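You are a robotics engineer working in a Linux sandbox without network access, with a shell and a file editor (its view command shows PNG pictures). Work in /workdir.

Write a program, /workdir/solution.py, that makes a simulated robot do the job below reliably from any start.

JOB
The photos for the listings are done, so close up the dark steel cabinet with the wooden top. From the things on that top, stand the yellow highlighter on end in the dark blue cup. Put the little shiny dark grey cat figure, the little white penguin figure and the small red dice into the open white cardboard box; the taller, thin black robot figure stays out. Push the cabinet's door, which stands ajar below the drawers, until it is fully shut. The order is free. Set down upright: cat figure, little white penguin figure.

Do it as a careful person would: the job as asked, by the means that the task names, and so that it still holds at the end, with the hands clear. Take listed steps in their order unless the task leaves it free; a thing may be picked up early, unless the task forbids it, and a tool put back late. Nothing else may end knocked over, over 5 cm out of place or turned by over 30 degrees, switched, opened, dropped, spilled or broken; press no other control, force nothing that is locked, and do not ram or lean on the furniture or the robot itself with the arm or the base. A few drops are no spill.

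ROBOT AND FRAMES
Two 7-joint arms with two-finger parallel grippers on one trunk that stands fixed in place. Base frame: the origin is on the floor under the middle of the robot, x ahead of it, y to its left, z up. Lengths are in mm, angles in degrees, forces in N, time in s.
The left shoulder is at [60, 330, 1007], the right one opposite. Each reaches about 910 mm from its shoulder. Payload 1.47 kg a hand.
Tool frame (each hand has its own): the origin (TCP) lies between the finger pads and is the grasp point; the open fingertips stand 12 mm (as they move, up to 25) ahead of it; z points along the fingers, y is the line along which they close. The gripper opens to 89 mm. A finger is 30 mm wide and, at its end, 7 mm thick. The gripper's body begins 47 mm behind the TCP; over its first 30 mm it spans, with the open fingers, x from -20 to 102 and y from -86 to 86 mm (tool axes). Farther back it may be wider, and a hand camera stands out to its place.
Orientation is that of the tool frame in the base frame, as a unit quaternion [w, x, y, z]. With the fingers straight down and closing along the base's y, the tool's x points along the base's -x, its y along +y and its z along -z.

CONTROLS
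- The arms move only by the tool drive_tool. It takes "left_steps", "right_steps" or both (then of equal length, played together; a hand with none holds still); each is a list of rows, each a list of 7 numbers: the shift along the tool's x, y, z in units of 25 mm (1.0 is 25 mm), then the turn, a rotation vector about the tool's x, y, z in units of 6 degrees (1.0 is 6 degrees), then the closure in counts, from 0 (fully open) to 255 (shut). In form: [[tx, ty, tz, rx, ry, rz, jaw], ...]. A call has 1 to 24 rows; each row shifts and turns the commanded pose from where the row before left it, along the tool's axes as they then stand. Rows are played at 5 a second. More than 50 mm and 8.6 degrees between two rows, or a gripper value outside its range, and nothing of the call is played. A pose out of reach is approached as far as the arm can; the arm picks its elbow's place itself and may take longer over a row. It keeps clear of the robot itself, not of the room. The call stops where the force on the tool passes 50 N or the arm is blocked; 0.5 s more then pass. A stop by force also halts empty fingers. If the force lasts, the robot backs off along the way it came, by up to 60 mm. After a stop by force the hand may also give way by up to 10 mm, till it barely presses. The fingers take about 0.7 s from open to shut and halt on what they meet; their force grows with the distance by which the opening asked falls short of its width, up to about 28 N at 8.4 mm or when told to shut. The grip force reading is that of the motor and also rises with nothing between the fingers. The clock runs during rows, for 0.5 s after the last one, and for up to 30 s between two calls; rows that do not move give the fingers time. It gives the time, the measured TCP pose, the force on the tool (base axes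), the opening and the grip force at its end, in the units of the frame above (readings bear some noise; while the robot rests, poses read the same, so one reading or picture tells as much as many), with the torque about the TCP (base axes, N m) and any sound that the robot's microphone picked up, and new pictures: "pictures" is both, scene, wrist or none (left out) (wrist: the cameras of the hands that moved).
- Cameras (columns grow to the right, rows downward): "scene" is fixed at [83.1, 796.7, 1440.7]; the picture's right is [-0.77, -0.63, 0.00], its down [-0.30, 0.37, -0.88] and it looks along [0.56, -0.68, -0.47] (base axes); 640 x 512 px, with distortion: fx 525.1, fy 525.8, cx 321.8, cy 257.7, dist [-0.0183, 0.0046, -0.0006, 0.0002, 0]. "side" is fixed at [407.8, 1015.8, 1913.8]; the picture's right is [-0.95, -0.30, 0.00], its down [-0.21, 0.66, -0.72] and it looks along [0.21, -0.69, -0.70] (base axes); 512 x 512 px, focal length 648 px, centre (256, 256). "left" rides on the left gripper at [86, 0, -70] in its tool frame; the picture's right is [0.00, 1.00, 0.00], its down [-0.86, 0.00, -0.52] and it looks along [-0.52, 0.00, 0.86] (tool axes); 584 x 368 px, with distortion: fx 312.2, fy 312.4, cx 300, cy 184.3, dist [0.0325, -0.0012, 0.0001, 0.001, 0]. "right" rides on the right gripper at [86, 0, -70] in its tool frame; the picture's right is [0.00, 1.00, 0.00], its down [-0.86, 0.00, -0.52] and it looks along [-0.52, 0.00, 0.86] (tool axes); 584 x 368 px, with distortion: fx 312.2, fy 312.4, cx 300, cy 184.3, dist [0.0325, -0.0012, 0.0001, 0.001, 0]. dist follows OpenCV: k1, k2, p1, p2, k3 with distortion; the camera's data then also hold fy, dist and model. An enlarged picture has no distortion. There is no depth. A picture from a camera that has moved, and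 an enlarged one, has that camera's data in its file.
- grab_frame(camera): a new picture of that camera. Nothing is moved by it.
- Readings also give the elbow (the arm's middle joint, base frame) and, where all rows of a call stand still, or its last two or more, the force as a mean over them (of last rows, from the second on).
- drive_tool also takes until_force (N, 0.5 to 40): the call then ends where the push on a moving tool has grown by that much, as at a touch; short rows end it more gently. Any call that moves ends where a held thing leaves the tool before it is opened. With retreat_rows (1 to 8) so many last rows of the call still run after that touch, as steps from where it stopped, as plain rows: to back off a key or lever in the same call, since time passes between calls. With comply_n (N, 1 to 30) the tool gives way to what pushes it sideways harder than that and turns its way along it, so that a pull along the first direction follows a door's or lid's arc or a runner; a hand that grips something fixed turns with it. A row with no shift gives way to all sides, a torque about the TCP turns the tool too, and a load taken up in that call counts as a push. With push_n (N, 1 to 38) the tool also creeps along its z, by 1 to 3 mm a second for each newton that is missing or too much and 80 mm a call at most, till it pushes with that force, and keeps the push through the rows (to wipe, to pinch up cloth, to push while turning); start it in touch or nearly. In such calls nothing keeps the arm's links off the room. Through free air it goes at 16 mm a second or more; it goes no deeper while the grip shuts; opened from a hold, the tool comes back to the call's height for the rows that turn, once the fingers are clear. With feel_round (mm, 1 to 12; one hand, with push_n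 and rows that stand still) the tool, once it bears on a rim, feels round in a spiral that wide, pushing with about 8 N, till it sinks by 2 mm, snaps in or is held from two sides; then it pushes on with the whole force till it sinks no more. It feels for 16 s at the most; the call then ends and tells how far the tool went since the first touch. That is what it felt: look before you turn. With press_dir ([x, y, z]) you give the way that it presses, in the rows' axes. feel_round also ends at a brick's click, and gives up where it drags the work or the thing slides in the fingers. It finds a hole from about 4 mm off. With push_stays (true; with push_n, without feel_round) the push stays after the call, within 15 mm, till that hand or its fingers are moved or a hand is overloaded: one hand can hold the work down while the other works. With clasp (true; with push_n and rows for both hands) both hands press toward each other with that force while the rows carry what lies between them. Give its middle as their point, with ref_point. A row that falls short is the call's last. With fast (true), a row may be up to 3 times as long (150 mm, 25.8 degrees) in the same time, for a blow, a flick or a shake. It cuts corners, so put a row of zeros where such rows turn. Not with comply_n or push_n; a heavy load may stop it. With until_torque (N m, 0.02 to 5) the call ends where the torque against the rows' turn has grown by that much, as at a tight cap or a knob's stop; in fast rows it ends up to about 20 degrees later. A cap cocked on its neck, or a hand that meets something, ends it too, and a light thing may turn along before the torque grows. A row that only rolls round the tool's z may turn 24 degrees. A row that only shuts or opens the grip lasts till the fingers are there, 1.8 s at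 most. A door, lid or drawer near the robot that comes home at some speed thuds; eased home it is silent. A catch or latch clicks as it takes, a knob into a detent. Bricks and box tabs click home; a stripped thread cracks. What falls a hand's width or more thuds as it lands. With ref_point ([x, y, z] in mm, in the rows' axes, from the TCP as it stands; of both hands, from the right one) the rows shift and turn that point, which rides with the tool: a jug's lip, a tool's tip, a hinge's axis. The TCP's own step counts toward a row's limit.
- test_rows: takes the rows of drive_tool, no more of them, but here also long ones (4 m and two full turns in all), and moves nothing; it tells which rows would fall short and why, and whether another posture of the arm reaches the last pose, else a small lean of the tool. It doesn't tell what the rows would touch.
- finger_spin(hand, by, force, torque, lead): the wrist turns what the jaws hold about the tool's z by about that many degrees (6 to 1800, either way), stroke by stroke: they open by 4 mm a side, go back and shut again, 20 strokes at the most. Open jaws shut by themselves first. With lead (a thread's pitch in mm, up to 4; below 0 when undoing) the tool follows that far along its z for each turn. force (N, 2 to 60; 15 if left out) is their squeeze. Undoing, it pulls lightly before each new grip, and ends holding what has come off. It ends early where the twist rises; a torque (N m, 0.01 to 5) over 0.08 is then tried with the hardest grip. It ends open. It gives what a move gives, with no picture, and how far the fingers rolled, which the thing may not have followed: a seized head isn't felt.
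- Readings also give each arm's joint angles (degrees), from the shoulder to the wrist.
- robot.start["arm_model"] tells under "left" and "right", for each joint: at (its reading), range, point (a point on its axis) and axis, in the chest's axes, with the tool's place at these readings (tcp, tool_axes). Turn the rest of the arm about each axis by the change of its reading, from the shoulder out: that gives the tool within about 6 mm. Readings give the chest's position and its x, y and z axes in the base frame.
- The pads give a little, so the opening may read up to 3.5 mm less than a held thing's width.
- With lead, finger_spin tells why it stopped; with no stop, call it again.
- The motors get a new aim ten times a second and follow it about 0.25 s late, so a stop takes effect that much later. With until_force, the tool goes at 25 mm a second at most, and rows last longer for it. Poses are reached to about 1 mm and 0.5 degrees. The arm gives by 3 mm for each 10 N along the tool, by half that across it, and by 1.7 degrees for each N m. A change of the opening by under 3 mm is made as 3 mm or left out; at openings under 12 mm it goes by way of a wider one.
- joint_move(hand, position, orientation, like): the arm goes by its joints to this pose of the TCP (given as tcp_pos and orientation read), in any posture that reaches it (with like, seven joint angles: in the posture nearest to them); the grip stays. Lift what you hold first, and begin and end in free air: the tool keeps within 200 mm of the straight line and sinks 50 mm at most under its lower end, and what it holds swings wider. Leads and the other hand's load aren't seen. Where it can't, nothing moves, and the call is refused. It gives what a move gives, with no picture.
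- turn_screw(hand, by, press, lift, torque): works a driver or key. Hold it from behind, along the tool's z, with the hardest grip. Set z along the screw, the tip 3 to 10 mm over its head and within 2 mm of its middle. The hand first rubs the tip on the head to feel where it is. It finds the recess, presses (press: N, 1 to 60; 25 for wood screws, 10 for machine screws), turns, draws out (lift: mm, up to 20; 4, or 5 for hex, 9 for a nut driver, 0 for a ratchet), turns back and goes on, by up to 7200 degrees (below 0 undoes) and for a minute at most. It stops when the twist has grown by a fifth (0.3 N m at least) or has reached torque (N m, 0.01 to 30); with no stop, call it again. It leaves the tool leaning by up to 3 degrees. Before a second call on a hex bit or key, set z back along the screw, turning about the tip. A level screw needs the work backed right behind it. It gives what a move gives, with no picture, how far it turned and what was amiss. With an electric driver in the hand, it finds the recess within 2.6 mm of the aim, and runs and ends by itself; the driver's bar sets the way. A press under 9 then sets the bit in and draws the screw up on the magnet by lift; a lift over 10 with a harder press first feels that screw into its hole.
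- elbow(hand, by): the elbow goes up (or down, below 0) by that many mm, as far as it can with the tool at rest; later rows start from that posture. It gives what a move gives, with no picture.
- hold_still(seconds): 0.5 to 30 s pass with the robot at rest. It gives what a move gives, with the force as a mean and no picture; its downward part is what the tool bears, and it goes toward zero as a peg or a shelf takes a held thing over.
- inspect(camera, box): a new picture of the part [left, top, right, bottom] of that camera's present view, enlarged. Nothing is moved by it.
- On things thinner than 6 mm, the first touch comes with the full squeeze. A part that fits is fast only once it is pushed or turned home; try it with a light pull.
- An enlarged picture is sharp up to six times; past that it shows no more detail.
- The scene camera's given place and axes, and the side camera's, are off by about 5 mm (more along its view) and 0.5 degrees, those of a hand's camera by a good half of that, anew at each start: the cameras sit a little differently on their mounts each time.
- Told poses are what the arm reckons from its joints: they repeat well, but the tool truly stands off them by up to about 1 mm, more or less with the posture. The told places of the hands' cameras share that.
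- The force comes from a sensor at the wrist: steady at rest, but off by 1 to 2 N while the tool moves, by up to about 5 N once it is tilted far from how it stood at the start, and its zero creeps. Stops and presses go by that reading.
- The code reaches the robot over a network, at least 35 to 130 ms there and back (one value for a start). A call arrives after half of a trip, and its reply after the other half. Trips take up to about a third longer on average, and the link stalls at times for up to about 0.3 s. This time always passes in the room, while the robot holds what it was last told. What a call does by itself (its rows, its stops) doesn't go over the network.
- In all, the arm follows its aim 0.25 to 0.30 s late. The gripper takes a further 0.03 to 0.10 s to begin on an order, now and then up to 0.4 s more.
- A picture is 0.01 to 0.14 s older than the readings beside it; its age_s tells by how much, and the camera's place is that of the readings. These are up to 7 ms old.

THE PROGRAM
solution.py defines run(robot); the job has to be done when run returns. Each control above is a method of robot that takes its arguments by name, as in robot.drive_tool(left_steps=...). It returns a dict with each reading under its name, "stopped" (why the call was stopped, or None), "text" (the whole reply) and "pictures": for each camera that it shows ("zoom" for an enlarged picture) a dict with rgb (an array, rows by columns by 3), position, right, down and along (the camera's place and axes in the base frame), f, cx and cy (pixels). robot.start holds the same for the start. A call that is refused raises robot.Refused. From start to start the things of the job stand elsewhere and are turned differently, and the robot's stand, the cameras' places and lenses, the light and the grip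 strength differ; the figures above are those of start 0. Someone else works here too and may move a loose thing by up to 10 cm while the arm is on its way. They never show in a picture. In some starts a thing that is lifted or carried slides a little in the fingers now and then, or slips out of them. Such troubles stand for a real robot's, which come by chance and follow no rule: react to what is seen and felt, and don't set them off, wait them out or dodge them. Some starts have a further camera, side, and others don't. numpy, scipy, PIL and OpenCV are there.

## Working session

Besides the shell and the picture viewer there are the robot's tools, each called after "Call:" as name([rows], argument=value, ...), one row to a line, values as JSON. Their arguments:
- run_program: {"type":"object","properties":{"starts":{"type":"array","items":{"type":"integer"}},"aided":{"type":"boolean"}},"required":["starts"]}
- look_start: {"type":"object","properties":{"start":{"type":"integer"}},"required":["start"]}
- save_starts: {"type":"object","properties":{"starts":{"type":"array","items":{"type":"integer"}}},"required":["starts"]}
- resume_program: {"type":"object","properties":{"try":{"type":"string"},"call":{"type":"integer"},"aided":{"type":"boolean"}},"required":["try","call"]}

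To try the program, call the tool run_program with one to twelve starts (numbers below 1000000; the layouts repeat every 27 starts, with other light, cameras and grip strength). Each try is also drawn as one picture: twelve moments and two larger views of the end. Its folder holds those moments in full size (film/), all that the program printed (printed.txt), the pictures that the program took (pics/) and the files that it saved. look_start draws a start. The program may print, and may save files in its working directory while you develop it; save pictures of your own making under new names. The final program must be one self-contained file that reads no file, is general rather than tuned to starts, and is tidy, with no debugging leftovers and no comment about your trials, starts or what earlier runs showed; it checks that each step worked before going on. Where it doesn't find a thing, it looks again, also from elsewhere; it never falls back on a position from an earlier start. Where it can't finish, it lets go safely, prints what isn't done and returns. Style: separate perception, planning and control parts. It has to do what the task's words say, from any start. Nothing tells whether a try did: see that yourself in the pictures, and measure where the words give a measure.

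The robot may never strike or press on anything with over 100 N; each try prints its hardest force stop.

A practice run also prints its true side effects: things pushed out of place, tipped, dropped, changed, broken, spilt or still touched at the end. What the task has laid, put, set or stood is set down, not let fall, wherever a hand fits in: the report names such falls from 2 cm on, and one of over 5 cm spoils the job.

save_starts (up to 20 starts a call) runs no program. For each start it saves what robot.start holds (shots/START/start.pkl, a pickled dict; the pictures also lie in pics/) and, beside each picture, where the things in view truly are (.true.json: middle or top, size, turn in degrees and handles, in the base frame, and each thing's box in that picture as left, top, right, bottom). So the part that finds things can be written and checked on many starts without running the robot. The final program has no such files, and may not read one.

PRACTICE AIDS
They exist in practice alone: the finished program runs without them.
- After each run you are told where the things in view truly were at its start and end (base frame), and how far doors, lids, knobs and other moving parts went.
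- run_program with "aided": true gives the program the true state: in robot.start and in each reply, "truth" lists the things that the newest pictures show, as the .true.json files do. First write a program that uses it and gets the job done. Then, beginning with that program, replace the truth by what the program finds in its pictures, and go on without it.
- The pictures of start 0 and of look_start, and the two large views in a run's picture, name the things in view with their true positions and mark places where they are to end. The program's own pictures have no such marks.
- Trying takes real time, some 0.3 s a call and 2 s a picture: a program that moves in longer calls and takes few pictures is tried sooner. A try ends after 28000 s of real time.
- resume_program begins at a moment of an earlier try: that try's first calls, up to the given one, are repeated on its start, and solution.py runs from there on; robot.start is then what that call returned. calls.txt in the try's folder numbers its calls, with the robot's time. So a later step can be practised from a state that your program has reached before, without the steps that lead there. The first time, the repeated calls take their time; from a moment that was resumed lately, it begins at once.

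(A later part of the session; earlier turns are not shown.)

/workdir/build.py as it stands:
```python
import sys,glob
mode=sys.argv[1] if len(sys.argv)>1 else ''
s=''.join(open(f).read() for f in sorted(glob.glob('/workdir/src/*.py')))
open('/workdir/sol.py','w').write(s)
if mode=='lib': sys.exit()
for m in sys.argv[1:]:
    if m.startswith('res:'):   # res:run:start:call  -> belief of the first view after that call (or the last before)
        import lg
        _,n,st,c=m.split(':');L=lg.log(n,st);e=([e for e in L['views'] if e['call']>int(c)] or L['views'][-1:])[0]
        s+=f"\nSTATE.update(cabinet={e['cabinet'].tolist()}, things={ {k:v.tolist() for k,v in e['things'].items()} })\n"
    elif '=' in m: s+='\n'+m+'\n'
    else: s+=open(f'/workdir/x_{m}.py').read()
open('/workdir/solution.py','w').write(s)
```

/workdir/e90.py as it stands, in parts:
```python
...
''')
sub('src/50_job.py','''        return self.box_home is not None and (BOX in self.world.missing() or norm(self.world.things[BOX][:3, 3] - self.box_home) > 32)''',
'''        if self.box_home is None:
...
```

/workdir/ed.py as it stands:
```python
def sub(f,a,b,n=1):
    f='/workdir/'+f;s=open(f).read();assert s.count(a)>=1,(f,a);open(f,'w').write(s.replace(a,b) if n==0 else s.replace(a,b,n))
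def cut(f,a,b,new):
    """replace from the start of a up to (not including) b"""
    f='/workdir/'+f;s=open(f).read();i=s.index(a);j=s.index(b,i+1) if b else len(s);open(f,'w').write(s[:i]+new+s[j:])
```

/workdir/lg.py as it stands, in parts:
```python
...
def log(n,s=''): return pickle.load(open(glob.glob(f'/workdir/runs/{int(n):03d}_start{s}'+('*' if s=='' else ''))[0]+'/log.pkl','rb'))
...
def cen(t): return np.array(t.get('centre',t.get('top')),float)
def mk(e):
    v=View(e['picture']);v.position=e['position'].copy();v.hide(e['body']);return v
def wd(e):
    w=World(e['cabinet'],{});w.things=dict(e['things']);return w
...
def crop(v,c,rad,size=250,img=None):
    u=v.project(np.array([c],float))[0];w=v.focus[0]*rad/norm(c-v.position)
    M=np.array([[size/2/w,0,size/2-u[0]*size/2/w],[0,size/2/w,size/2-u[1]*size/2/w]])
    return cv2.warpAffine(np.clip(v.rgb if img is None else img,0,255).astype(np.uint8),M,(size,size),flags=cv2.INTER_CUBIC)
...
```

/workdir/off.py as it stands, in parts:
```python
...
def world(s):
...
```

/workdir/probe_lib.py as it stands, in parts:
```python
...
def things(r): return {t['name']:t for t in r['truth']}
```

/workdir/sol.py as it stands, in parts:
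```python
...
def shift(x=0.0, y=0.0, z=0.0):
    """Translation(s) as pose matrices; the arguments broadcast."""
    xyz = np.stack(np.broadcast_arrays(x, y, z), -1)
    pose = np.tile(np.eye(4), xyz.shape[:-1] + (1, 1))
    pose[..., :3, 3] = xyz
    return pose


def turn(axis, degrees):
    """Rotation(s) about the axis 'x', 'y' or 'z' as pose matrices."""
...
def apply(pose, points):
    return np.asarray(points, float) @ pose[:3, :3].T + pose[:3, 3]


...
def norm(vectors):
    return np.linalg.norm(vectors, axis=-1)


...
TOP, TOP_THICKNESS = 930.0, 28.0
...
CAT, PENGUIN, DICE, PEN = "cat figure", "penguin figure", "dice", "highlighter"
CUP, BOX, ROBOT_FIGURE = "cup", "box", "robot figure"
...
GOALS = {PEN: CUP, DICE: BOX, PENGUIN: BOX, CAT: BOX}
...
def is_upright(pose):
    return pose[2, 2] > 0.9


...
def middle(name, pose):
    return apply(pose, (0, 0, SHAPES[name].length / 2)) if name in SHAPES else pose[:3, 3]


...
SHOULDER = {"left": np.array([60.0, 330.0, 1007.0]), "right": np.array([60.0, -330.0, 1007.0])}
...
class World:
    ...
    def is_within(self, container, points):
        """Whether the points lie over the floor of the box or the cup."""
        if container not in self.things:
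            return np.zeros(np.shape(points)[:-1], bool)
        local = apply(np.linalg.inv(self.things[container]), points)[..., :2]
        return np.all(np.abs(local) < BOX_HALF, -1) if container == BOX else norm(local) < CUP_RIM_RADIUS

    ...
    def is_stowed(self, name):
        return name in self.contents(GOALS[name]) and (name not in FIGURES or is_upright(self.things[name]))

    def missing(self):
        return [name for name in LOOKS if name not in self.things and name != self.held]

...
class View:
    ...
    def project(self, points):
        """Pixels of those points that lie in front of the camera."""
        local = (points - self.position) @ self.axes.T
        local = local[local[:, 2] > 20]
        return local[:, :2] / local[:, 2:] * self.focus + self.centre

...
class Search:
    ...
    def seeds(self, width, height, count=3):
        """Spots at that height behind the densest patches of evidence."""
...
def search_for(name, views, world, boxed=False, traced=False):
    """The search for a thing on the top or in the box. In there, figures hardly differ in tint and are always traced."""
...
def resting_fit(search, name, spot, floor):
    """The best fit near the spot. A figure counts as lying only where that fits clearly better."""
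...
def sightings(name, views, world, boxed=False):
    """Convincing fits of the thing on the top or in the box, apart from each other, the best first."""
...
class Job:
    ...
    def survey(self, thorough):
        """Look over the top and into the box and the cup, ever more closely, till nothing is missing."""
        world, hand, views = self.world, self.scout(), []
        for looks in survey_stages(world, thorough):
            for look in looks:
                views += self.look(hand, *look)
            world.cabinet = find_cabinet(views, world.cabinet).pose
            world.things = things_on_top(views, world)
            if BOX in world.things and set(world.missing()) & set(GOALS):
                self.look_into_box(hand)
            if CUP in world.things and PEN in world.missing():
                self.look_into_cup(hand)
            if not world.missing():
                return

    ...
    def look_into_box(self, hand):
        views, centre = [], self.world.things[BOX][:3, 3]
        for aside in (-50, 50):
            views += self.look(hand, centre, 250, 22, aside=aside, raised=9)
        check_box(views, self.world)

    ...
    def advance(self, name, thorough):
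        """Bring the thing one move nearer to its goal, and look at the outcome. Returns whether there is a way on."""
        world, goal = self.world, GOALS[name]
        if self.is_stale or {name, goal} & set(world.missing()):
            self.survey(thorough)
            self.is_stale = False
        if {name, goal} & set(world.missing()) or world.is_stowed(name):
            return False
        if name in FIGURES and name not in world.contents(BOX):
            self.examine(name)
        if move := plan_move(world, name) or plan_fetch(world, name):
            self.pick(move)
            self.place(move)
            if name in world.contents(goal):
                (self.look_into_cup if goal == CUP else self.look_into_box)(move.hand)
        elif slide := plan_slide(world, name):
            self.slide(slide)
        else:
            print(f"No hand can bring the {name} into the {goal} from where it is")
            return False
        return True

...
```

```bash
cd /workdir && cat src/34_grasps.py
```

```text
# ---- Grips and set-downs.

# Ways to hold a thing: the tool's pose in its frame, the height of the pinched point on its axis and a cost;
# with the opening that lets it go.
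Grips = namedtuple("Grips", "tool height cost release")
# Ways to stand at a thing: its pose, the tool's poses from there up into free air, the index of the grip,
# the jaws' opening, a cost, and the arm's postures below and above.
Stances = namedtuple("Stances", "thing way grip opening cost low high")
Move = namedtuple("Move", "name hand grip takes rest cost")
WAY_STEPS = np.array([0, 0.12, 0.3, 0.6, 1])
RELAY_COST = 3.0


def select(rows, index):
    return type(rows)(*(field[index] for field in rows))


def ranked(*parts):
    """The feasible stances of all parts, the cheapest first."""
    every = Stances(*map(np.concatenate, zip(*parts)))
    return select(every, np.argsort(every.cost)[:np.isfinite(every.cost).sum()])


def lone_spaces(world, *names):
    """The room for each arm as it goes for the named things, with the other arm parked."""
    return [Space(world.with_idle_arm_parked(hand), hand, without=names) for hand in HANDS]


def low_grip(tilt, height):
    """Leaning tool poses that have the origin in the middle of the pads, `height` above their lowest corner."""
    c, s = np.cos(np.radians(tilt)), np.abs(np.sin(np.radians(tilt)))
    ahead = (np.minimum(height * c / np.maximum(s, 1e-6), (2 * PAD_HALF_WIDTH - height * s) / c) - height * s / c) / 2
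    x = (PAD_HALF_WIDTH - height * s - ahead * c) * np.where(tilt < 0, -1, 1)
    return leaning(tilt) @ shift(x, 0, height * c - ahead * s - fingertip(16))


def grips_for(name):
    shape, grips, tilts = SHAPES[name], [], (0, 15, 25, 34, 41, 48, 55)
    for tilt, rise in product(tilts, (0, 4.5) if name == DICE else ()):
        grips.append((shift(z=9.5 + rise) @ low_grip(tilt, 8.0), 9.5, rise / 5 + 0.4 * (tilt / 45) ** 2))
    for tilt, (rank, height) in product(tilts, enumerate(shape.standing_holds)):
        tool = shift(z=height) @ leaning(tilt) @ shift(8 * min(1, tilt / 25), 0, 8 - fingertip(16))
        grips.append((tool, height, 0.33 * rank + 0.4 * (tilt / 45) ** 2))
    for height, tilt, side in product(shape.lying_holds, (-38, -20, 0, 20, 35, 48, 60), (-90, 90)):
        tool = shift(z=height) @ turn("y", -side) @ low_grip(tilt, shape.lying_height - 1.0)
        cost = 2.0 * (height < PEN_CAP) if name == PEN else 1.0 + 1.5 * (tilt < -30) + 4.0 * (height > shape.length / 2)
        grips.append((tool, height, cost))
    return Grips(*map(np.array, zip(*grips)), shape.release_opening)


def single_grip(tool, release):
    return Grips(tool[None], None, np.zeros(1), release)


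def look_alikes(name, pose):
    """Poses of a resting thing that are all the same to the jaws."""
    if name in FIGURES and is_upright(pose):
        return pose @ turn("z", np.arange(0, 360, 10))
    return pose @ turn("z", np.arange(0, 360, 90 if name == DICE else 180))


def ways_up(hand, name, things, tools, lift):
    """Tool poses that rise by `lift`; near the end of the arm's reach they swing back about the thing's foot."""
    ends = np.einsum("nij,ej->nei", things[:, :3], [(0, 0, 0, 1), (0, 0, SHAPES[name].length, 1)])
    foot = np.where(np.abs(things[:, 2:3, 2]) > 0.5, ends[np.arange(len(ends)), ends[..., 2].argmin(1)], ends.mean(1))
    outward = heading(foot - SHOULDER[hand])
    frame = shift(*foot.T) @ turn("z", outward)
    local = turn("z", -outward) @ moved(tools, -foot)
    swing = np.clip(0.25 * (wrist_distance(hand, moved(tools, lift)) - 600), 0, 25)
    return np.stack([moved(frame @ turn("y", -swing * f ** 2) @ local, f * lift) for f in WAY_STEPS], 1)


def stances(space, name, things, grip, cost, grips, opening, floor, lift, group=0, tries=24):
    """The best few stances for each grip and group, out of the thing's candidate poses with the given grips."""
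    tools, cost = things @ grips.tool[grip], cost.astype(float)
    reach, group = wrist_distance(space.hand, tools), grip + len(grips.cost) * np.broadcast_to(group, grip.shape)
    cost += 1.5 * shortfall(-reach, -590, -MOST_WRIST_DISTANCE) + shortfall(reach, 280, 170)
    keep = np.flatnonzero(np.isfinite(cost) & (tools[:, 2, 2] < -0.2))

    def narrowed(extra):
        cost[keep] += extra
        return keep[np.isfinite(cost[keep])]

    for spheres, wanted, least in ((pad_spheres(16)[::7], 0.1, 0.0), (housing_spheres(opening), 10, 4)):
        heights = tools[keep, 2, :3] @ spheres[:, :3].T + tools[keep, 2, 3:] - spheres[:, 3]
        keep = narrowed(shortfall(heights.min(1) - floor, wanted, least))
    keep = narrowed(2.5 * shortfall(gripper_gap(tools[keep], opening, space.obstacles), 12, 3))
    swept = closing_spheres(opening)
    keep = keep[least_gap(space.obstacles, carried(tools[keep], swept), swept[:, 3]) > 2]
    keep = best_of_groups(keep, cost, group, 3 * tries)
    way = ways_up(space.hand, name, things[keep], tools[keep], lift(things[keep], tools[keep]))
    gaps = gripper_gap(way.reshape(-1, 4, 4), opening, space.obstacles).reshape(-1, len(WAY_STEPS))
    total = cost[keep] - 2.5 * shortfall(gaps[:, 0], 12, 3) + 2.5 * shortfall(gaps.min(1), 12, 3)
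    spheres, held = SHAPES[name].spheres, way @ np.linalg.inv(grips.tool[grip[keep]])[:, None]
    room = least_gap(space.obstacles, carried(held.reshape(-1, 4, 4), spheres), spheres[:, 3]).reshape(gaps.shape)
    total += shortfall(room.min(1) - np.minimum(room[:, 0], 8), 0, -4)
    best = best_of_groups(np.flatnonzero(np.isfinite(total)), total, group[keep], tries)
    extra, low, high = space.postures(way[best, 0], way[best, -2], way[best, -1])
    chosen = keep[best]
    return ranked(Stances(things[chosen], way[best], grip[chosen], np.full(len(best), opening), total[best] + extra, low, high))


def best_of_groups(index, cost, group, count):
    index = index[np.lexsort((cost[index], group[index]))]
    rank = np.arange(len(index)) - np.searchsorted(group[index], group[index])
    return index[rank < count]


def straight_up(_, tools):
    """Offsets that lift the tools, drawing leaning ones back a little."""
    return 74 * (UP - 0.3 * tools[:, :3, 2] * (1, 1, 0))


def out_of_cup(things, _):
    """Offsets that draw the highlighter out with its lower end well inside the rim."""
    axis = things[:, :3, 2] * np.sign(things[:, 2:3, 2])
    return 124 * (UP + 0.4 * axis * (1, 1, 0))


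def takes(world, space, name, grips):
    """Stances that pick the thing up.

    Jaws that close askew on the dice or the highlighter turn it about the pinched point. On a thing that
    lies, they may also close a little rolled about its axis.
    """
    pose, alike = world.things[name], look_alikes(name, world.things[name])
    boxed, spheres, found = name in world.contents(BOX), SHAPES[name].spheres, []
    opening, floor = SHAPES[name].take_opening - 6 * boxed, world.floor_under(name)
    choices = [((0,), opening)] if name in FIGURES else [((-24, -12, 0, 12, 24), opening), ((-56, -45, -34, 34, 45, 56), opening + 20)]
    for angles, width in choices:
        rolls = (0, -11, 11) if width == opening and not is_upright(pose) else (0,)
        which, grip, askew, roll = grid(np.arange(len(alike)), np.arange(len(grips.cost)), angles, rolls)
        pinched = pose[:3, 3] + grips.height[grip, None] * pose[:3, 2]
        things = shift(*pinched.T) @ shift(z=np.abs(roll) / 5) @ turn("z", askew) @ moved(alike[which] @ turn("z", roll), -pinched)
        room = least_gap(space.obstacles, carried(things, spheres), spheres[:, 3])
        cost = np.abs(roll) / 5 + np.where(askew == 0, 0, (np.abs(askew) / 22) ** 1.5 + shortfall(room, 10, 2))
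        found.append(stances(space, name, things, grip, cost, grips, width, floor, straight_up))
    return ranked(*found)


def fall_cost(height):
    """Cost of letting a thing go above its floor, where the hand does not fit any lower."""
    return height / 7 + 4.0 * (height > 18)


def box_puts(world, space, name, grips):
    """Stances that set the thing down in the box, a few for each part of its floor. A far box is searched more finely."""
    box, spheres = world.things[BOX], SHAPES[name].spheres
    distance = norm(box[:3, 3] - SHOULDER[space.hand])
    step, yaws = (5, np.arange(-56, 57, 8)) if distance > 780 else (10, np.arange(-90, 91, 15))
    spots = np.c_[tuple(grid(np.arange(-60, 61, step), np.arange(-40, 41, step), [0]))]
    spot, yaw, drop = grid(np.arange(len(spots)), yaws, (0, 6, 12, 17, 26) if name == DICE else (0,))
    x, y, _ = apply(box, spots[spot]).T
    things = shift(x, y, TOP + BOX_FLOOR + drop) @ turn("z", yaw + heading(box[:3, 3] - SHOULDER[space.hand]))
    cost = fall_cost(drop) + 2 * shortfall(least_gap(space.obstacles, carried(things, spheres), spheres[:, 3]), 16, 6)
    part = np.unique(np.floor(spots / (3 * step)), axis=0, return_inverse=True)[1].ravel()
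    which, grip = grid(np.flatnonzero(np.isfinite(cost)), np.arange(len(grips.cost)))
    leaning_away = turn("z", np.where(grips.tool[:, 0, 2] < -0.1, 180, 0))
    return stances(space, name, things[which] @ leaning_away[grip], grip, cost[which], grips, grips.release,
                   TOP + BOX_FLOOR, straight_up, part[spot[which]], tries=1)


def cup_puts(world, space, grips):
    """Stances that stand the highlighter in the cup, on either end."""
    shape, wall = SHAPES[PEN], [cup_wall(np.eye(4))]
    flip, lean, foot, drop = grid((0, 1), np.arange(-24, 25, 4), np.arange(-20, 21, 4), (0, 4, 8, 12, 16, 24))
    ends = np.array([np.eye(4), shift(z=shape.length) @ turn("y", 180)])
    rim_of_cap = 8 * np.abs(np.sin(np.radians(lean))) * (1 - flip)
    inside = shift(foot, 0, CUP_FLOOR + drop + rim_of_cap) @ turn("y", lean) @ ends[flip]
    cost = fall_cost(drop) + (lean / 30) ** 2 + (foot / 25) ** 2
    cost += shortfall(least_gap(wall, carried(inside, shape.spheres), shape.spheres[:, 3]), 10, 3)
    which, grip = grid(np.flatnonzero(np.isfinite(cost)), np.arange(len(grips.cost)))
    tools = inside[which] @ grips.tool[grip]
    fit = cost[which] + 2.5 * shortfall(gripper_gap(tools, grips.release, wall), 12, 3)
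    best = best_of_groups(np.flatnonzero(np.isfinite(fit)), fit, 100 * grip + lean[which], 1)
    pick, yaw = grid(best, np.arange(0, 360, 12))
    things = shift(*world.things[CUP][:3, 3]) @ turn("z", yaw) @ inside[which[pick]]
    return stances(space, PEN, things, grip[pick], cost[which[pick]], grips, grips.release, TOP + CUP_FLOOR, out_of_cup)


def goal_puts(world, space, name, grips):
    return cup_puts(world, space, grips) if name == PEN else box_puts(world, space, name, grips)


def free_spots(world, name, count=7):
    """Roomy spots on the top, apart from each other, where a thing can be put down in between."""
    x, y = grid(np.arange(90, 280, 20), np.arange(-200, 320, 20))
    spots = apply(world.cabinet, np.c_[x, y, np.full(len(x), TOP + 20)])
    room = least_gap(Space(world, HANDS[0], without=(name,)).obstacles, spots.T[..., None], np.zeros(1))
    left, right = (norm(spots - SHOULDER[hand]) for hand in HANDS)
    score = np.minimum(room, 110) - 0.15 * np.abs(left - 600) - 0.1 * np.maximum(right - 700, 0) * (right.min() < 700)
    score -= 0.8 * np.maximum(150 - x, 0)
    score[(room < SHAPES[name].length / 2 + 25) | world.is_within(BOX, spots)] = -np.inf
    chosen = []
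    while len(chosen) < count and np.isfinite(score.max()):
        chosen.append(spots[score.argmax()])
        score[norm(spots - chosen[-1]) < 65] = -np.inf
    return chosen


def lying_rests(world, name):
    return [lying_pose(name, x, y, direction) for x, y, _ in free_spots(world, name) for direction in range(0, 360, 20)]


def upright_rests(world, name):
    turns = {PEN: (), DICE: (0, 30, 60)}.get(name, (0,))
    return [shift(x, y, TOP) @ turn("z", yaw) for x, y, _ in free_spots(world, name) for yaw in turns]


def top_puts(space, name, rests, grips):
    """Stances at the resting poses, and the index of each one's pose."""
    alike = [look_alikes(name, pose) for pose in rests]
    things, owner = np.concatenate(alike), np.repeat(np.arange(len(rests)), [len(poses) for poses in alike])
    which, grip = grid(np.arange(len(things)), np.arange(len(grips.cost)))
    opening = max(SHAPES[name].take_opening, grips.release)
    found = stances(space, name, things[which], grip, np.zeros(len(grip)), grips, opening, TOP, straight_up, owner[which], tries=2)
    index = {pose.tobytes(): i for pose, i in zip(things, owner)}
    return found, np.array([index[pose.tobytes()] for pose in found.thing], int)


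def cheapest(found, grips, rows=0, row_count=1):
    """Least cost of the stances for each row and grip."""
    cost = np.full((row_count, len(grips.cost)), np.inf)
    np.minimum.at(cost, (rows, found.grip), found.cost)
    return cost


def plan_move(world, name):
    """The next pick and place on the cheapest way to the thing's goal, by way of rests on the top if need be."""
    grips = grips_for(name)
    grip_costs = np.tile(grips.cost, len(HANDS))
    spaces = lone_spaces(world, name)
    take = [takes(world, space, name, grips) for space in spaces]
    first = np.concatenate([cheapest(found, grips)[0] for found in take]) + grip_costs
    direct = np.concatenate([cheapest(goal_puts(world, space, name, grips), grips)[0] for space in spaces])
    onward, relayed = direct, None
    rests = upright_rests(world, name) + ([] if is_upright(world.things[name]) else lying_rests(world, name))
    if rests and (first + direct).min() > first.min() + RELAY_COST + direct.min():
        puts = [top_puts(space, name, rests, grips) for space in spaces]
        at_rest = np.concatenate([cheapest(found, grips, rows, len(rests)) for found, rows in puts], 1)
        for _ in range(4):
            relayed = at_rest + RELAY_COST + (at_rest + grip_costs + onward).min(1, keepdims=True)
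            onward = np.minimum(direct, relayed.min(0))
    best = (first + onward).argmin()
    if not np.isfinite(first[best] + onward[best]):
        return None
    side, grip = divmod(best, len(grips.cost))
    rest = rests[relayed[:, best].argmin()] if onward[best] < direct[best] else None
    return Move(name, HANDS[side], grips.tool[grip], select(take[side], take[side].grip == grip), rest, first[best] + onward[best])


def plan_fetch(world, name):
    """A move that pinches a lying figure from whichever side has room, and lays it on a free spot, or None.

    It turns the figure's head toward the robot as far as it can, since it is easiest to stand up that way.
    """
    if name not in FIGURES or is_upright(world.things[name]):
        return None
    pose, shape, rests, moves = world.things[name], SHAPES[name], lying_rests(world, name), []
    yaw, tilt, along, roll = grid(np.arange(0, 360, 10), (0, 12, 24, 36, 48, 58), (-18, -11, -6, 0, 6, 11, 18), (-11, 0, 11))
    tools = moved(turn("z", yaw) @ shift(along, 0, np.abs(roll) / 3.5) @ turn("x", roll) @ low_grip(tilt, shape.lying_height - 1.5),
                  middle(name, pose))
    overlap = np.abs(np.cos(np.radians(yaw - heading(pose[:3, 2])))) * shape.length / 3 + PAD_HALF_WIDTH - np.abs(along)
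    cost = np.abs(along) / 4 + tilt / 60 + np.abs(roll) / 6 + shortfall(overlap, 10, 4.5)
    grips, index = Grips(np.linalg.inv(pose) @ tools, None, cost, None), np.arange(len(tools))
    for space in lone_spaces(world, name) if rests else ():
        found = []
        for opening in range(30, 71, 8):
            cost = grips.cost + shortfall(gripper_gap(tools, opening, [balls(placed(pose, shape.spheres))]), 6, 1.5)
            found.append(stances(space, name, np.tile(pose, (len(tools), 1, 1)), index, cost, grips, opening,
                                 world.floor_under(name), straight_up))
        found = ranked(*found)
        for take in best_of_groups(np.arange(len(found.cost)), found.cost, yaw[found.grip] // 20, 1):
            grip = grips.tool[found.grip[take]]
            puts, rows = top_puts(space, name, rests, single_grip(grip, found.opening[take]))
            outward = heading(puts.thing[:, :3, 3] - SHOULDER[space.hand])
            costs = found.cost[take] + puts.cost + 5 * np.cos(np.radians(heading(puts.thing[:, :3, 2]) - outward))
            moves += [Move(name, space.hand, grip, select(found, [take]), rests[row], cost) for row, cost in zip(rows, costs)]
    return min(moves, key=lambda move: move.cost, default=None)


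def safe_lift(world, move, take, way):
    """The way up after the grip. A thing near the top's front edge is brought inward first, where there is room."""
    space, spheres = Space(world, move.hand, without=(move.name,)), SHAPES[move.name].spheres
    from_edge = apply(np.linalg.inv(world.cabinet), middle(move.name, take.thing))[0]
    for inward in np.arange(110 - from_edge, 10, -20):
        stops = np.r_[moved(way[:1], 6 * UP), moved(way[1:], inward * world.cabinet[:3, 0])]
        poses = np.concatenate([blend(a, b, np.linspace(0, 1, 8)) for a, b in zip(stops, stops[1:])])
        q, reached = solve_postures(move.hand, poses, np.tile(take.low, (len(poses), 1)))
        room = least_gap(space.obstacles, carried(poses @ np.linalg.inv(move.grip), spheres), spheres[:, 3])
        if reached.all() and min(room.min(), gripper_gap(poses, 25, space.obstacles).min(), space.arm_gap(q).min()) > 10:
            return stops
    return way


def hindrance(name, poses, later):
    """What it costs each of the later stances if the thing stands at each of the poses."""
    spheres, way = SHAPES[name].spheres, later.way.reshape(-1, 4, 4)
    costs = []
    for pose in poses:
        gaps = gripper_gap(way, later.opening[0], [balls(placed(pose, spheres))]).reshape(len(later.cost), -1)
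        apart = norm((later.thing[:, :3, 3] - pose[:3, 3])[:, :2])
        costs.append(2.5 * shortfall(gaps.min(1), 12, 3) + 2 * shortfall(apart, 42, 29))
    return np.minimum(costs, 30)


def later_puts(world, name, count=60):
    """The best stances for a thing that goes into the box later on."""
    grips, found = grips_for(name), []
    for space in lone_spaces(world, name):
        some = box_puts(world, space, name, grips)
        found.append(some._replace(cost=some.cost + grips.cost[some.grip]))
    found = ranked(*found)
    spot = np.unique(np.round(found.thing[:, :2, 3] / 15), axis=0, return_inverse=True)[1].ravel()
    return select(found, np.sort(best_of_groups(np.arange(len(spot)), found.cost, spot, 2))[:count])


def plan_puts(world, move, release, rests):
    """Stances that set the held thing down, the best first: at one of the rests, or without any at its goal.

    In the box they leave room for the things that are still to come.
    """
    space, name = Space(world, move.hand), move.name
    grips = single_grip(move.grip, release)
    if rests:
        found, _ = top_puts(space, name, rests, grips)
        return ranked(found._replace(cost=found.cost + RELAY_COST * (found.thing[:, 2, 2] < 0.9)))
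    found = goal_puts(world, space, name, grips)
    if name == PEN or not len(found.cost):
        return found
    later = [(other, later_puts(world, other)) for other in (DICE, *FIGURES) if other != name and not world.is_stowed(other)]
    later = [(other, puts) for other, puts in later if len(puts.cost)]
    future = [puts.cost + hindrance(name, found.thing, puts) for _, puts in later]
    if len(later) == 2:
        (second, second_puts), (_, third_puts) = later
        future = [future[0] + (future[1][:, None] + hindrance(second, second_puts.thing, third_puts)).min(2)]
    return ranked(found._replace(cost=found.cost + sum(cost.min(1) for cost in future)))
```

```bash
cd /workdir && cat src/36_door.py src/40_control.py
```

```text
# ---- Pushing things and the door, and places to look from.

# A way to slide a thing along its floor: the hand and its posture above the start, the jaws' opening as they come and go,
# the tool's poses above the start, at the start, at the end and above the end, the thing's travel, and a cost.
Slide = namedtuple("Slide", "name hand posture opening way travel cost")
HAUL_OPENING = 26


def star(first_heading, lengths):
    """Level offsets of the given lengths in 24 directions, shaped (direction, length, 3)."""
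    return turn("z", first_heading + np.arange(0, 360, 15))[:, None, :3, 0] * np.array(lengths)[:, None]


def travel_cost(world, name, travels, obstacles):
    """What it costs to slide the thing by each of the travels. It must not run into anything, or near the top's edge."""
    spheres = BOX_SPHERES if name == BOX else SHAPES[name].spheres
    poses = [shift(*(part * travels).T) @ world.things[name] for part in np.linspace(0, 1, 12)]
    room = np.array([least_gap(obstacles, carried(pose, spheres), spheres[:, 3]) for pose in poses])
    before, after = (in_frame(world.cabinet, carried(pose, spheres))[0].min(1) for pose in (poses[0], poses[-1]))
    return (shortfall(room.min(0) - np.minimum(room[0], 8), 0, -3) + shortfall(after - np.minimum(before, 80), 0, -30)
            + norm(travels) / 150)


def slides(world, name, opening, starts, strokes, costs, travels, index):
    """For each of the travels and each hand, the best stroke that it can make. `index` tells each stroke's travel."""
    ends, rise, found = moved(starts, strokes), straight_up(None, starts), []
    ways = np.stack([moved(starts, rise), starts, ends, moved(ends, rise)], 1)
    for space in lone_spaces(world, *world.with_contents(name)):
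        reach = np.max([wrist_distance(space.hand, ways[:, stop]) for stop in range(4)], 0)
        cost = costs + travel_cost(world, name, travels, space.obstacles)[index] + shortfall(-reach, -590, -MOST_WRIST_DISTANCE)
        keep, least = np.flatnonzero(np.isfinite(cost)), np.full(len(cost), 14.0)
        for part, stop in product((0, 0.85, 0.5, 0.15, 0.3, 0.7), (1, 0, 2)):
            poses = moved(ways[keep, stop], part * (ways[keep, stop + 1] - ways[keep, stop])[:, :3, 3])
            least[keep] = np.minimum(least[keep], gripper_gap(poses, opening, space.obstacles))
            keep = keep[least[keep] > 2]
        cost += 2 * shortfall(least, 10, 2)
        keep = best_of_groups(keep, cost, index, 6)
        extra, postures, _ = space.postures(*ways[keep].transpose(1, 0, 2, 3))
        total = cost[keep] + extra
        found += [Slide(name, space.hand, postures[i], opening, ways[keep[i]], travels[index[keep[i]]], total[i])
                  for i in best_of_groups(np.flatnonzero(np.isfinite(total)), total, index[keep], 1)]
    return found


def nudges(world, name):
    """Slides in which the back of a shut finger pushes a small thing."""
    pose, floor, housing = world.things[name], world.floor_under(name), housing_spheres(0)
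    body, travels = placed(pose, SHAPES[name].spheres), star(heading(pose[:3, 2]), (25, 45, 70, 100))
    direction, side, tilt, aside, stand_off, length = grid(np.arange(len(travels)), (-90, 90), (-40, -20, 0, 20, 40, 55),
                                                           (-9, 0, 9), (18, 28), np.arange(travels.shape[1]))
    frames = shift(*middle(name, pose)[:2], floor + 8.5) @ turn("z", heading(travels[direction, 0]))
    along, across, _ = carried(np.linalg.inv(frames), body)
    behind = np.where(np.abs(across - aside[:, None]) < PAD_HALF_WIDTH + body[:, 3], body[:, 3] - along, 0).max(1)
    starts = frames @ shift(-behind - stand_off, aside) @ turn("z", side) @ low_grip(tilt, 6.0)
    strokes = travels[direction, length] + frames[:, :3, 0] * (stand_off - 10)[:, None]
    costs = np.abs(aside) / 20 + shortfall(gripper_gap(starts, 0, [balls(body)]), 4, 1)
    costs += shortfall((carried(starts, housing)[2] - housing[:, 3]).min(1) - floor, 8, 3)
    return slides(world, name, 0, starts, strokes, costs, travels.reshape(-1, 3), direction * travels.shape[1] + length)


def hauls(world, travels):
    """Slides in which the jaws hold the box by a wall."""
    wall, along, side, tilt = grid(np.arange(4), np.linspace(-0.6, 0.6, 5), (0, 180), (0, 20, 35, 45, 55))
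    half_length, half_width = np.array([BOX_HALF, BOX_HALF[::-1]])[wall % 2].T
    starts = (world.things[BOX] @ turn("z", 90 * wall) @ shift(along * half_length, half_width - BOX_WALL / 2, BOX_HEIGHT - 11)
              @ turn("z", side) @ low_grip(tilt, 8.0))
    obstacles = lone_spaces(world)[0].obstacles
    gaps = [gripper_gap(moved(starts, part * straight_up(None, starts)), HAUL_OPENING, obstacles) for part in WAY_STEPS]
    costs = 2 * shortfall(np.min(gaps, 0), 11, 5) + along ** 2 + (tilt / 60) ** 2
    start, index = grid(np.flatnonzero(np.isfinite(costs)), np.arange(len(travels)))
    return slides(world, BOX, HAUL_OPENING, starts[start], travels[index], costs[start], travels, index)


def hardship(world, name, hand):
    """How hemmed in the thing is, and how far from the hand's shoulder."""
    centre = middle(name, world.things[name])
    gaps = np.array([obstacle(centre) for obstacle in Space(world, hand, without=(name,)).obstacles])
    return 6 * shortfall(gaps, 80, -10).sum() + 20 * shortfall(-norm(centre - SHOULDER[hand]), -600, -1200)


def plan_slide(world, name, may_haul=True):
    """A slide after which a hemmed-in thing can be taken, or None: of the thing itself, of the dice beside it or of the box."""
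    for other in dict.fromkeys([name] + [DICE] * ({name, DICE} <= set(world.contents(BOX))) + [BOX] * may_haul):
        found = hauls(world, star(0, (35, 70, 120, 180, 250)).reshape(-1, 3)) if other == BOX else nudges(world, other)
        found.sort(key=lambda slide: slide.cost + hardship(world.slid(other, slide.travel), name, slide.hand))
        for rank, slide in enumerate(found[:6]):
            after = world.slid(other, slide.travel)
            if plan_fetch(after, name) or plan_move(after, name) or (other == BOX and rank < 2 and plan_slide(after, name, False)):
                return slide
    return None


def plan_haul_to(world, spot):
    """A slide that brings the box to the spot or close by, or None."""
    misses = np.r_[np.zeros((1, 3)), star(0, (12, 25))[::3].reshape(-1, 3)]
    travel = spot - world.things[BOX][:3, 3]
    return min(hauls(world, travel + misses), key=lambda slide: slide.cost + norm(slide.travel - travel) / 8, default=None)


# A way to push the door: the hand, its posture high above the door, the tool's poses from there down to
# a stand-off in front of the door, and its poses with the fingertips on the door as that swings shut.
Push = namedtuple("Push", "hand posture descent swing")
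DOOR_STAND_OFF = 35.0


def door_pushes(world):
    """Ways to push the door shut with the fingertips near its top edge, the best first."""
    radius, height, tilt, steeper, yaw, roll = grid(np.arange(220, 541, 40), (572, 550), (25, 35, 45, 55, 65), (0, 15, 30, 45),
                                                    np.arange(-60, 61, 20), (0, 90, 180, 270))
    pads, housing, swing = pad_spheres(0), housing_spheres(0), []
    cost = ((500 - radius) / 300) ** 2 + (yaw / 70) ** 2 + (tilt / 60) ** 2 + steeper / 60
    cost[tilt - steeper < 10] = np.inf
    for ajar in np.linspace(1, 0, 6):
        contact = shift(0, -radius, height) @ turn("z", yaw) @ leaning(tilt - ajar * steeper) @ turn("z", roll)
        contact[:, 0, 3] -= (carried(contact, pads)[0] + pads[:, 3]).max(1)
        swing.append(world.cabinet @ turn("z", -ajar * world.door_angle) @ contact)
        if ajar in (0, 1):
            cost += shortfall(least_gap(door_blocks(np.eye(4), 0), carried(contact, housing), housing[:, 3]), 8, 3)
    outward = -DOOR_STAND_OFF * (world.cabinet @ turn("z", -world.door_angle))[:3, 0]
    descent = [moved(swing[0], outward + rise * UP) for rise in (420, 280, 180, 90, 0)]
    stages, found = descent + swing, []
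    over_door = block(world.cabinet, (-5, -1300, DOOR_TOP), CARCASS[1])
    for hand in HANDS:
        space = Space(world.with_idle_arm_parked(hand), hand, door=False)
        reach = np.array([wrist_distance(hand, stage) for stage in stages])
        total, least = cost + shortfall(-reach.max(0), -580, -635), np.full(len(cost), 35.0)
        for stage in stages[::-1]:
            keep = np.flatnonzero(np.isfinite(total) & (least > 16))
            least[keep] = np.min([least[keep], gripper_gap(stage[keep], 0, space.obstacles + space.stand, 35.0),
                                  gripper_gap(stage[keep], 0, [over_door], 35.0) + 10], 0)
        total += shortfall(least, 35, 16)
        keep = np.argsort(total)[:min(500, np.isfinite(total).sum())]
        extra, _, postures = space.postures(*(stage[keep] for stage in stages[::-1]))
        unfolding = norm((postures - PARKED[hand]) * JOINT_SWEEP) / 2500
        for i, c, q in zip(keep, total[keep] + extra + unfolding, postures):
            if np.isfinite(c):
                found.append((c, Push(hand, q, [stage[i] for stage in descent], [stage[i] for stage in swing])))
    return [push for _, push in sorted(found, key=lambda pair: pair[0])]


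def survey_stages(world, thorough):
    """Sets of looks (spot, distance, slant) at the top: from afar, closely, and around what can hide things."""
    wide = [(apply(world.cabinet, (*xy, TOP)), 420, 25) for xy in ((150, 280), (150, 70), (150, -130))]
    close = [(apply(world.cabinet, (*xy, TOP)), 320, 25)
             for xy in ((130, -180), (330, -60), (110, 60), (330, 230), (110, 300), (230, 540))]
    yield from [wide + close] if thorough else [wide, close]
    sides = np.array([(1, 0, 0), (0, 1, 0), (-1, 0, 0), (0, -1, 0)])
    for name, size in ((CUP, CUP_RIM_RADIUS), (BOX, np.array([*BOX_HALF, 0]))):
        if name in world.things:
            yield [(spot, 280, 10) for spot in apply(world.things[name], sides * (size + 15))]


def viewpoints(space, target, distance, slant, aside=0.0, raised=0.0):
    """Postures in which the hand's camera looks at the target, the best first.

    The camera is to be about `distance` away, with the target `slant` degrees from straight below it and `raised`
    degrees above the picture's middle. It faces away from the shoulder, turned by about `aside` degrees.
    The box and the cup should not stand in the line of sight.
    """
    outward = heading(target - SHOULDER[space.hand])
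    yaw, lean, scale = grid(np.arange(-100, 101, 20), np.arange(-30, 66, 10), (0.85, 1, 1.2, 1.5))
    aim = CAMERA_PLACE + distance * scale[:, None] * turn("y", raised - CAMERA_TILT)[:3, 2]
    tools = shift(*target) @ turn("z", outward + yaw) @ leaning(lean + CAMERA_TILT - raised) @ shift(*-aim.T)
    cost = ((yaw - aside) / 35) ** 2 + ((lean - slant) / 15) ** 2 + (np.log(scale) / 0.2) ** 2
    sight = carried(shift(*target) @ turn("z", outward + yaw) @ leaning(lean), beads((0, 0, -40), (0, 0, -150), 0, 5))
    cost += np.interp(least_gap(space.containers, sight, np.zeros(1)), (3, 20), (12, 0))
    reach = wrist_distance(space.hand, tools)
    cost += shortfall(-reach, -590, -635) + shortfall(reach, 280, 190)
    keep = np.flatnonzero(np.isfinite(cost))
    cost[keep] += 2 * shortfall(gripper_gap(tools[keep], FULL_OPENING, space.obstacles + [space.carcass], 50.0), 50, 25)
    keep = np.argsort(cost)[:min(40, np.isfinite(cost).sum())]
    extra, postures, _ = space.postures(tools[keep])
    return postures[np.argsort(cost[keep] + extra)[:np.isfinite(extra).sum()]]


# ======================================================================================
# CONTROL
# ======================================================================================

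class Rig:
    """The robot's controls, in terms of poses and postures."""

    ROW_SHIFT, ROW_TURN, MOST_ROWS, SHUT = 25.0, 6.0, 24, 255
    LONGEST_HOP = np.radians(28)

    def __init__(self, robot):
        self.robot, self.readings, self.postures = robot, {}, {}
        self.cameras, self.sounds = list(robot.start["pictures"]), []
        self.closure = dict.fromkeys(HANDS, 0)
        self.loads = dict.fromkeys(HANDS)  # spheres, in the tool's frame, of what each hand holds
        self.note(robot.start)

    def note(self, reply):
        self.readings.update(reply)
        self.sounds.append(str(reply.get("heard")))
        for hand in HANDS:
            self.postures[hand] = np.radians(READING_ZERO + READING_SIGN[hand] * self.readings[f"{hand}_joint angles"])

    def call(self, control, **arguments):
        try:
            reply = getattr(self.robot, control)(**arguments)
        except self.robot.Refused as refusal:
            raise Setback(f"{control} was refused: {refusal}") from refusal
        self.note(reply)
        return reply

    def picture(self, camera):
        return self.call("grab_frame", camera=camera)["pictures"][camera]

    def body(self):
        """Spheres that stand in for the arms and what they hold."""
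        spheres = []
        for hand, load in self.loads.items():
            gripper = gripper_spheres(self.opening(hand))
            spheres.append(arm_spheres(hand, self.postures[hand], gripper if load is None else np.r_[gripper, load + (0, 0, 0, 4)]))
        return np.concatenate(spheres)

    def pose(self, hand):
        pose = shift(*self.readings[f"{hand}_tcp_pos"])
        pose[:3, :3] = Rotation.from_quat(np.roll(self.readings[f"{hand}_orientation"], -1)).as_matrix()
        return pose

    def opening(self, hand):
        return self.readings[f"{hand}_gripper_width"]

    def force(self, hand):
        return np.array(self.readings[f"{hand}_wrist_force"])

    def holds_something(self, hand):
        return self.closure[hand] == self.SHUT and self.opening(hand) > 4

    def play(self, hand, rows, **options):
        """Play rows of shifts and turns. Returns why they were stopped, or None."""
        rows = [[float(value) for value in row] + [self.closure[hand]] for row in rows]
        for first in range(0, len(rows), self.MOST_ROWS):
            stopped = self.call("drive_tool", **{f"{hand}_steps": rows[first:first + self.MOST_ROWS]}, **options)["stopped"]
            if stopped:
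                return stopped
        return None

    def follow(self, hand, poses, pace=16.0, **options):
        """Drive the tool straight from pose to pose, by `pace` mm a row at most."""
        here, rows = self.pose(hand), []
        for pose in poses:
            distance, angle = pose_gap(here, pose)
            count = int(max(distance / pace, angle / 4)) + 1
            for there in blend(here, pose, np.arange(1, count + 1) / count):
                step, here = np.linalg.inv(here) @ there, there
                twist = Rotation.from_matrix(step[:3, :3]).as_rotvec(degrees=True)
                rows.append([*step[:3, 3] / self.ROW_SHIFT, *twist / self.ROW_TURN])
        return self.play(hand, rows + [np.zeros(6)] * ("until_force" not in options), **options)

    def reach(self, hand, poses, pace=16.0, slack=5.0, **options):
        """Like follow, but the last pose has to be reached."""
        stopped = self.follow(hand, poses, pace, **options)
        distance, angle = pose_gap(self.pose(hand), poses[-1])
        if stopped or max(distance, angle) > slack:
            raise Setback(f"the {hand} hand fell short by {distance:.0f} mm: {stopped or 'out of reach'}")

    def touch(self, hand, pose, force, pace):
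        """Move gently toward the pose till something resists close to it, or twice at one place. Returns whether it did."""
        stops = [pose]
        while len(stops) < 8 and self.follow(hand, [pose], pace, until_force=force):
            stops.append(self.pose(hand))
            if pose_gap(stops[-1], pose)[0] < 4 or pose_gap(*stops[-2:])[0] < 1.5:
                return True
        return False

    def withdraw(self, hand, way):
        """Rise along what is left of a way that leads up into free air."""
        ahead = way[way[:, 2, 3] > self.pose(hand)[2, 3] + 2]
        return self.follow(hand, ahead, pace=11) if len(ahead) else None

    def run_through(self, hand, postures):
        """Take the arm through the postures by its joints, in hops short enough to keep to the straight lines."""
        for start, end in zip(postures, postures[1:]):
            for q in np.linspace(start, end, int(np.abs(end - start).max() / self.LONGEST_HOP) + 2)[1:]:
                pose = tool_at(hand, q)
                stopped = self.call("joint_move", hand=hand, position=pose[:3, 3].tolist(),
                                    orientation=np.roll(Rotation.from_matrix(pose[:3, :3]).as_quat(), 1).tolist(),
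                                    like=(READING_SIGN[hand] * (np.degrees(q) - READING_ZERO)).tolist())["stopped"]
                centres = arm_centres(hand, link_frames(hand, np.array([q, self.postures[hand]])))
                if stopped or norm((centres[:, 0] - centres[:, 1]).T).max() > 45:
                    raise Setback(f"the {hand} arm left its path: {stopped or 'it took another posture'}")

    def set_opening(self, hand, opening):
        closure = int(np.interp(opening, (0, 18.7, 54.1, 88.9), (self.SHUT, 200, 100, 0)))
        if closure != self.closure[hand]:
            self.closure[hand] = closure
            self.play(hand, [np.zeros(6)])
```

```bash
cd /workdir && cat > e91.py <<'EOF'
from ed import *
sub('src/50_job.py','''                    self.look_into_box(hand)
                return

    # ---- Picking''','''                    self.look_into_box(hand)
                    world.things.setdefault(BOX, fit.pose)
                return

    # ---- Picking''')
sub('src/50_job.py','''        world, goal = self.world, GOALS[name]
        if self.is_stale or {name, goal} & set(world.missing()):
            self.survey(thorough)
            self.is_stale = False
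        if {name, goal} & set(world.missing()) or world.is_stowed(name):
''','''        world, goal, needed = self.world, GOALS[name], {name, CUP, BOX}
        if self.is_stale or needed & set(world.missing()):
            self.survey(thorough)
            self.is_stale = False
        if needed & set(world.missing()) or world.is_stowed(name):
''')
EOF
python3 e91.py && python3 build.py lib && cat > unused.py <<'EOF'
import ast,re,collections
s=open('sol.py').read();t=ast.parse(s)
names=collections.Counter(re.findall(r'[A-Za-z_]\w*',s))
for n in ast.walk(t):
    if isinstance(n,(ast.FunctionDef,ast.ClassDef)):
        uses=sum(1 for m in ast.walk(t) if (isinstance(m,ast.Name) and m.id==n.name) or (isinstance(m,ast.Attribute) and m.attr==n.name))
        if not uses and not n.name.startswith('__'): print('unused def',n.name)
    if isinstance(n,ast.FunctionDef):
        st={m.id for m in ast.walk(n) if isinstance(m,ast.Name) and isinstance(m.ctx,ast.Store)}|{a.arg for a in n.args.args}
        ld={m.id for m in ast.walk(n) if isinstance(m,ast.Name) and isinstance(m.ctx,ast.Load)}
        if st-ld-{'_','self'}: print(n.name,'unused locals',st-ld-{'_','self'})
    if isinstance(n,ast.Name) and isinstance(n.ctx,ast.Store) and names[n.id]<2: print('once',n.id)
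print(collections.Counter(min(len(l)//5*5,140) for l in s.splitlines() if len(l)>=120))
print([(i+1,len(l)) for i,l in enumerate(s.splitlines()) if len(l)>130])
EOF
python3 unused.py; grep -E "slide|No hand|X " runs/024_start136/notes.txt | head -30; cat runs/024_start136/printed.txt | head
```

```text
unused def run
Counter({120: 32, 125: 18, 130: 14, 135: 2})
[(329, 132), (465, 133), (619, 132), (633, 136), (747, 131), (1279, 135), (1284, 131), (1366, 131), (1399, 131), (1411, 132), (1577, 131), (1704, 132), (1895, 132), (2124, 132)]
174 #119 set_down X the penguin figure is not in the hand
Looking again, since the penguin figure is not in the hand
Not done: the penguin figure is not in the box as asked
```

```bash
cd /workdir && grep -n "\.force(" sol.py; cut -c1-150 runs/024_start136/notes.txt | sed -n 14,50p; python3 - <<'EOF'
from lg import *
for s in (136,149):
    L=log(24,s);V=L['views'];T=V[-1]['truth'];w=wd(V[-1])
    B=shift(*cen(T[BOX])[:2],TOP)@turn('z',T[BOX]['yaw'])
    print(s,{n[:3]:(apply(np.linalg.inv(B),cen(T[n])).round().tolist(),T[n].get('tilt'),round(T[n]['yaw']-T[BOX]['yaw'])) for n in (CAT,PENGUIN,DICE)},apply(np.linalg.inv(B),SHOULDER['left']))
EOF
```

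```text
171    touch False dz-1.1 w0.0
174 #119 set_down X the penguin figure is not in the hand
196 #139 look_into_box  box[0,0] dic[-4,0] missing ['penguin figure']
236 #164 look_into_box  box[0,0] dic[-4,0] missing ['penguin figure']
274 #184 look_into_box  box[0,0] dic[-4,0] missing ['penguin figure']
324 #206 look_into_box  box[0,0] dic[-4,0] missing ['penguin figure']
324 #130 survey  cat[0,1] pen:MISSING dic[-4,0] hig[-9,-12] rob[849,400] cup[-1,-2] box[0,0]
343 #213 examine  cat[1,1]
360 #227 pick cat  l cost 2.2 w13.3 h53 rest False
374    touch False dz2.1 w13.3
378 #240 set_down  cat[2,2] tilt 0
389 #252 look_into_box  box[0,0] dic[-4,0] cat[2,0] missing ['penguin figure']
434 #288 look_into_box  box[0,0] dic[-5,0] cat[3,1] missing ['penguin figure']
465 #308 look_into_box  box[0,0] dic[-4,0] cat[3,1] missing ['penguin figure']
500 #330 look_into_box  box[0,0] dic[-5,0] cat[2,1] missing ['penguin figure']
500 #262 survey  cat[2,1] pen:MISSING dic[-5,0] hig[-9,-12] rob[848,400] cup[-1,-2] box[0,0]
548 #363 look_into_box  box[0,0] dic[-4,0] cat[3,1] missing ['penguin figure']
580 #383 look_into_box  box[0,0] dic[-5,0] cat[2,1] missing ['penguin figure']
613 #405 look_into_box  box[0,0] dic[-4,0] cat[2,0] missing ['penguin figure']
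613 #337 survey  cat[2,0] pen:MISSING dic[-4,0] hig[-9,-12] rob[849,401] cup[-1,-2] box[0,0]
623 #412 look_at_door 25.5
675 #419 push_door True
685 #434 look_at_door None
136 {'cat': ([1.0, 12.0, 28.0], 0, 12), 'pen': ([59.0, 40.0, 11.0], 93, 104), 'dic': ([27.0, -19.0, 12.0], 0, 197)} [ 884. -133.   77.]
149 {'cat': ([-49.0, -9.0, 28.0], 0, 28), 'pen': ([71.0, -4.0, 11.0], 93, 13), 'dic': ([5.0, -27.0, 12.0], 0, -49)} [704.3 477.7  77. ]
```

```bash
cd /workdir && python3 - <<'EOF'
from lg import *
L=log(24,136);V=[e for e in L['views'] if 130<e['call']<=206];T=V[-1]['truth'];c=cen(T[PENGUIN]);ims=[]
for e in V:
    v=mk(e);p=v.project(c[None])
    if len(p) and 0<p[0,0]<584 and 0<p[0,1]<368:
        im=crop(v,c,70,200);d=c-v.position
        cv2.putText(im,f"{e['call']}{e['tag'][:4]} {np.degrees(np.arctan2(norm(d[:2]),-d[2])):.0f} {norm(d):.0f}",(2,14),0,0.45,(255,0,0));cv2.circle(im,(100,100),20,(0,255,0));ims.append(im)
while len(ims)%6: ims.append(ims[0]*0)
cv2.imwrite('v.png',np.vstack([np.hstack(ims[i:i+6]) for i in range(0,len(ims),6)])[...,::-1])
EOF
```

```text
(no output)
```

View /workdir/v.png

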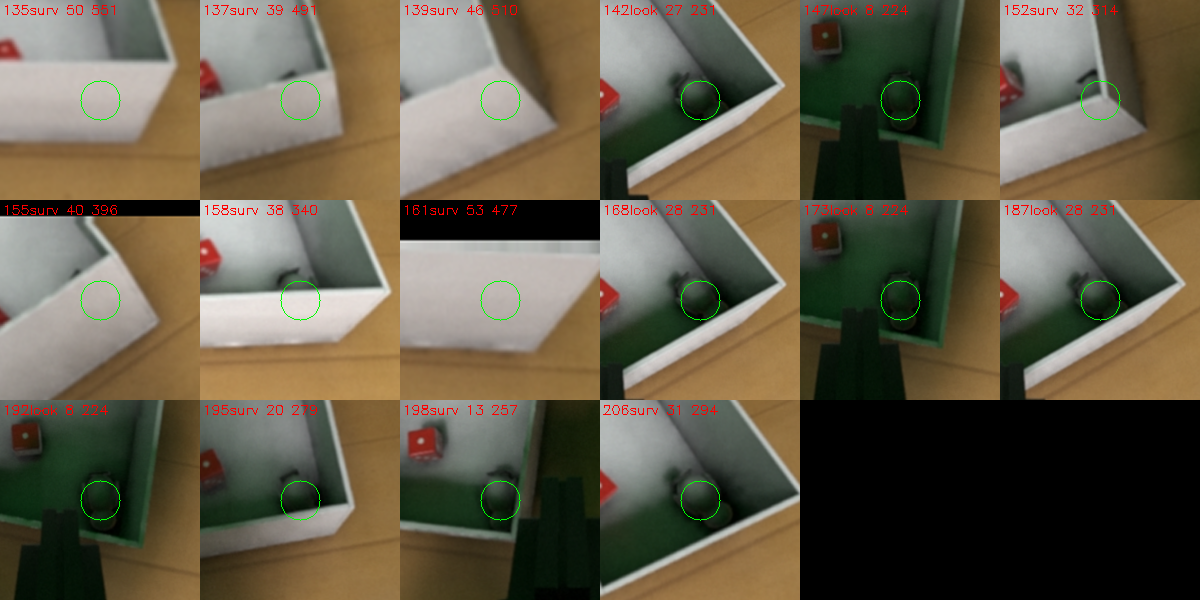

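```bash
cd /workdir && OMP_NUM_THREADS=1 python3 - <<'EOF'
from lg import *
import time
L=log(24,136);E={e['call']:e for e in L['views'] if 130<e['call']<=206};T=E[206]['truth'];c=cen(T[PENGUIN]);print(list(E))
w=wd(E[206]);print(list(w.things))
for cs in ((187,192),(195,198,206),(187,192,195,198,206),[k for k in E if k>=187],[k for k in E if k<=173]):
    vs=[mk(E[k]) for k in cs];t=time.time()
    S=search_for(PENGUIN,vs,w,True);f=resting_fit(S,PENGUIN,c,TOP+3)
    print(cs,[(round(norm((middle(PENGUIN,f.pose)-c)[:2])),is_upright(f.pose),round(f.match,2),round(f.filled,2)) for f in sightings(PENGUIN,vs,w,True)],'| seeds',[round(norm((s-c)[:2])) for s in S.seeds(18,TOP+21)],'| at truth',round(norm((middle(PENGUIN,f.pose)-c)[:2])),is_upright(f.pose),round(f.match,2),round(f.filled,2),round(w.is_within(BOX,apply(f.pose,S.points)).mean(),2),f'{time.time()-t:.0f}s')
EOF
```

```text
[135, 137, 139, 142, 147, 150, 152, 155, 158, 161, 164, 168, 173, 176, 179, 181, 184, 187, 192, 195, 198, 202, 206]
['cup', 'box', 'robot figure', 'cat figure', 'highlighter', 'dice']
(187, 192) [(1, np.False_, np.float64(0.86), np.float64(0.76))] | seeds [11, 12, 101] | at truth 1 False 0.85 0.76 1.0 2s
(195, 198, 206) [(0, np.False_, np.float64(0.63), np.float64(0.88))] | seeds [7, 73, 53, 115, 18, 24] | at truth 0 False 0.63 0.88 1.0 4s
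(187, 192, 195, 198, 206) [(0, np.False_, np.float64(0.74), np.float64(0.87))] | seeds [11, 12, 101, 73, 53, 24] | at truth 0 False 0.73 0.88 1.0 8s
[187, 192, 195, 198, 202, 206] [(1, np.False_, np.float64(0.75), np.float64(0.86))] | seeds [11, 12, 101, 73, 53, 106, 24] | at truth 1 False 0.75 0.86 1.0 10s
[135, 137, 139, 142, 147, 150, 152, 155, 158, 161, 164, 168, 173] [(1, np.False_, np.float64(0.83), np.float64(0.99))] | seeds [126, 38, 105, 110, 15, 16, 102, 43, 136, 80, 122] | at truth 1 False 0.83 0.99 1.0 27s
```

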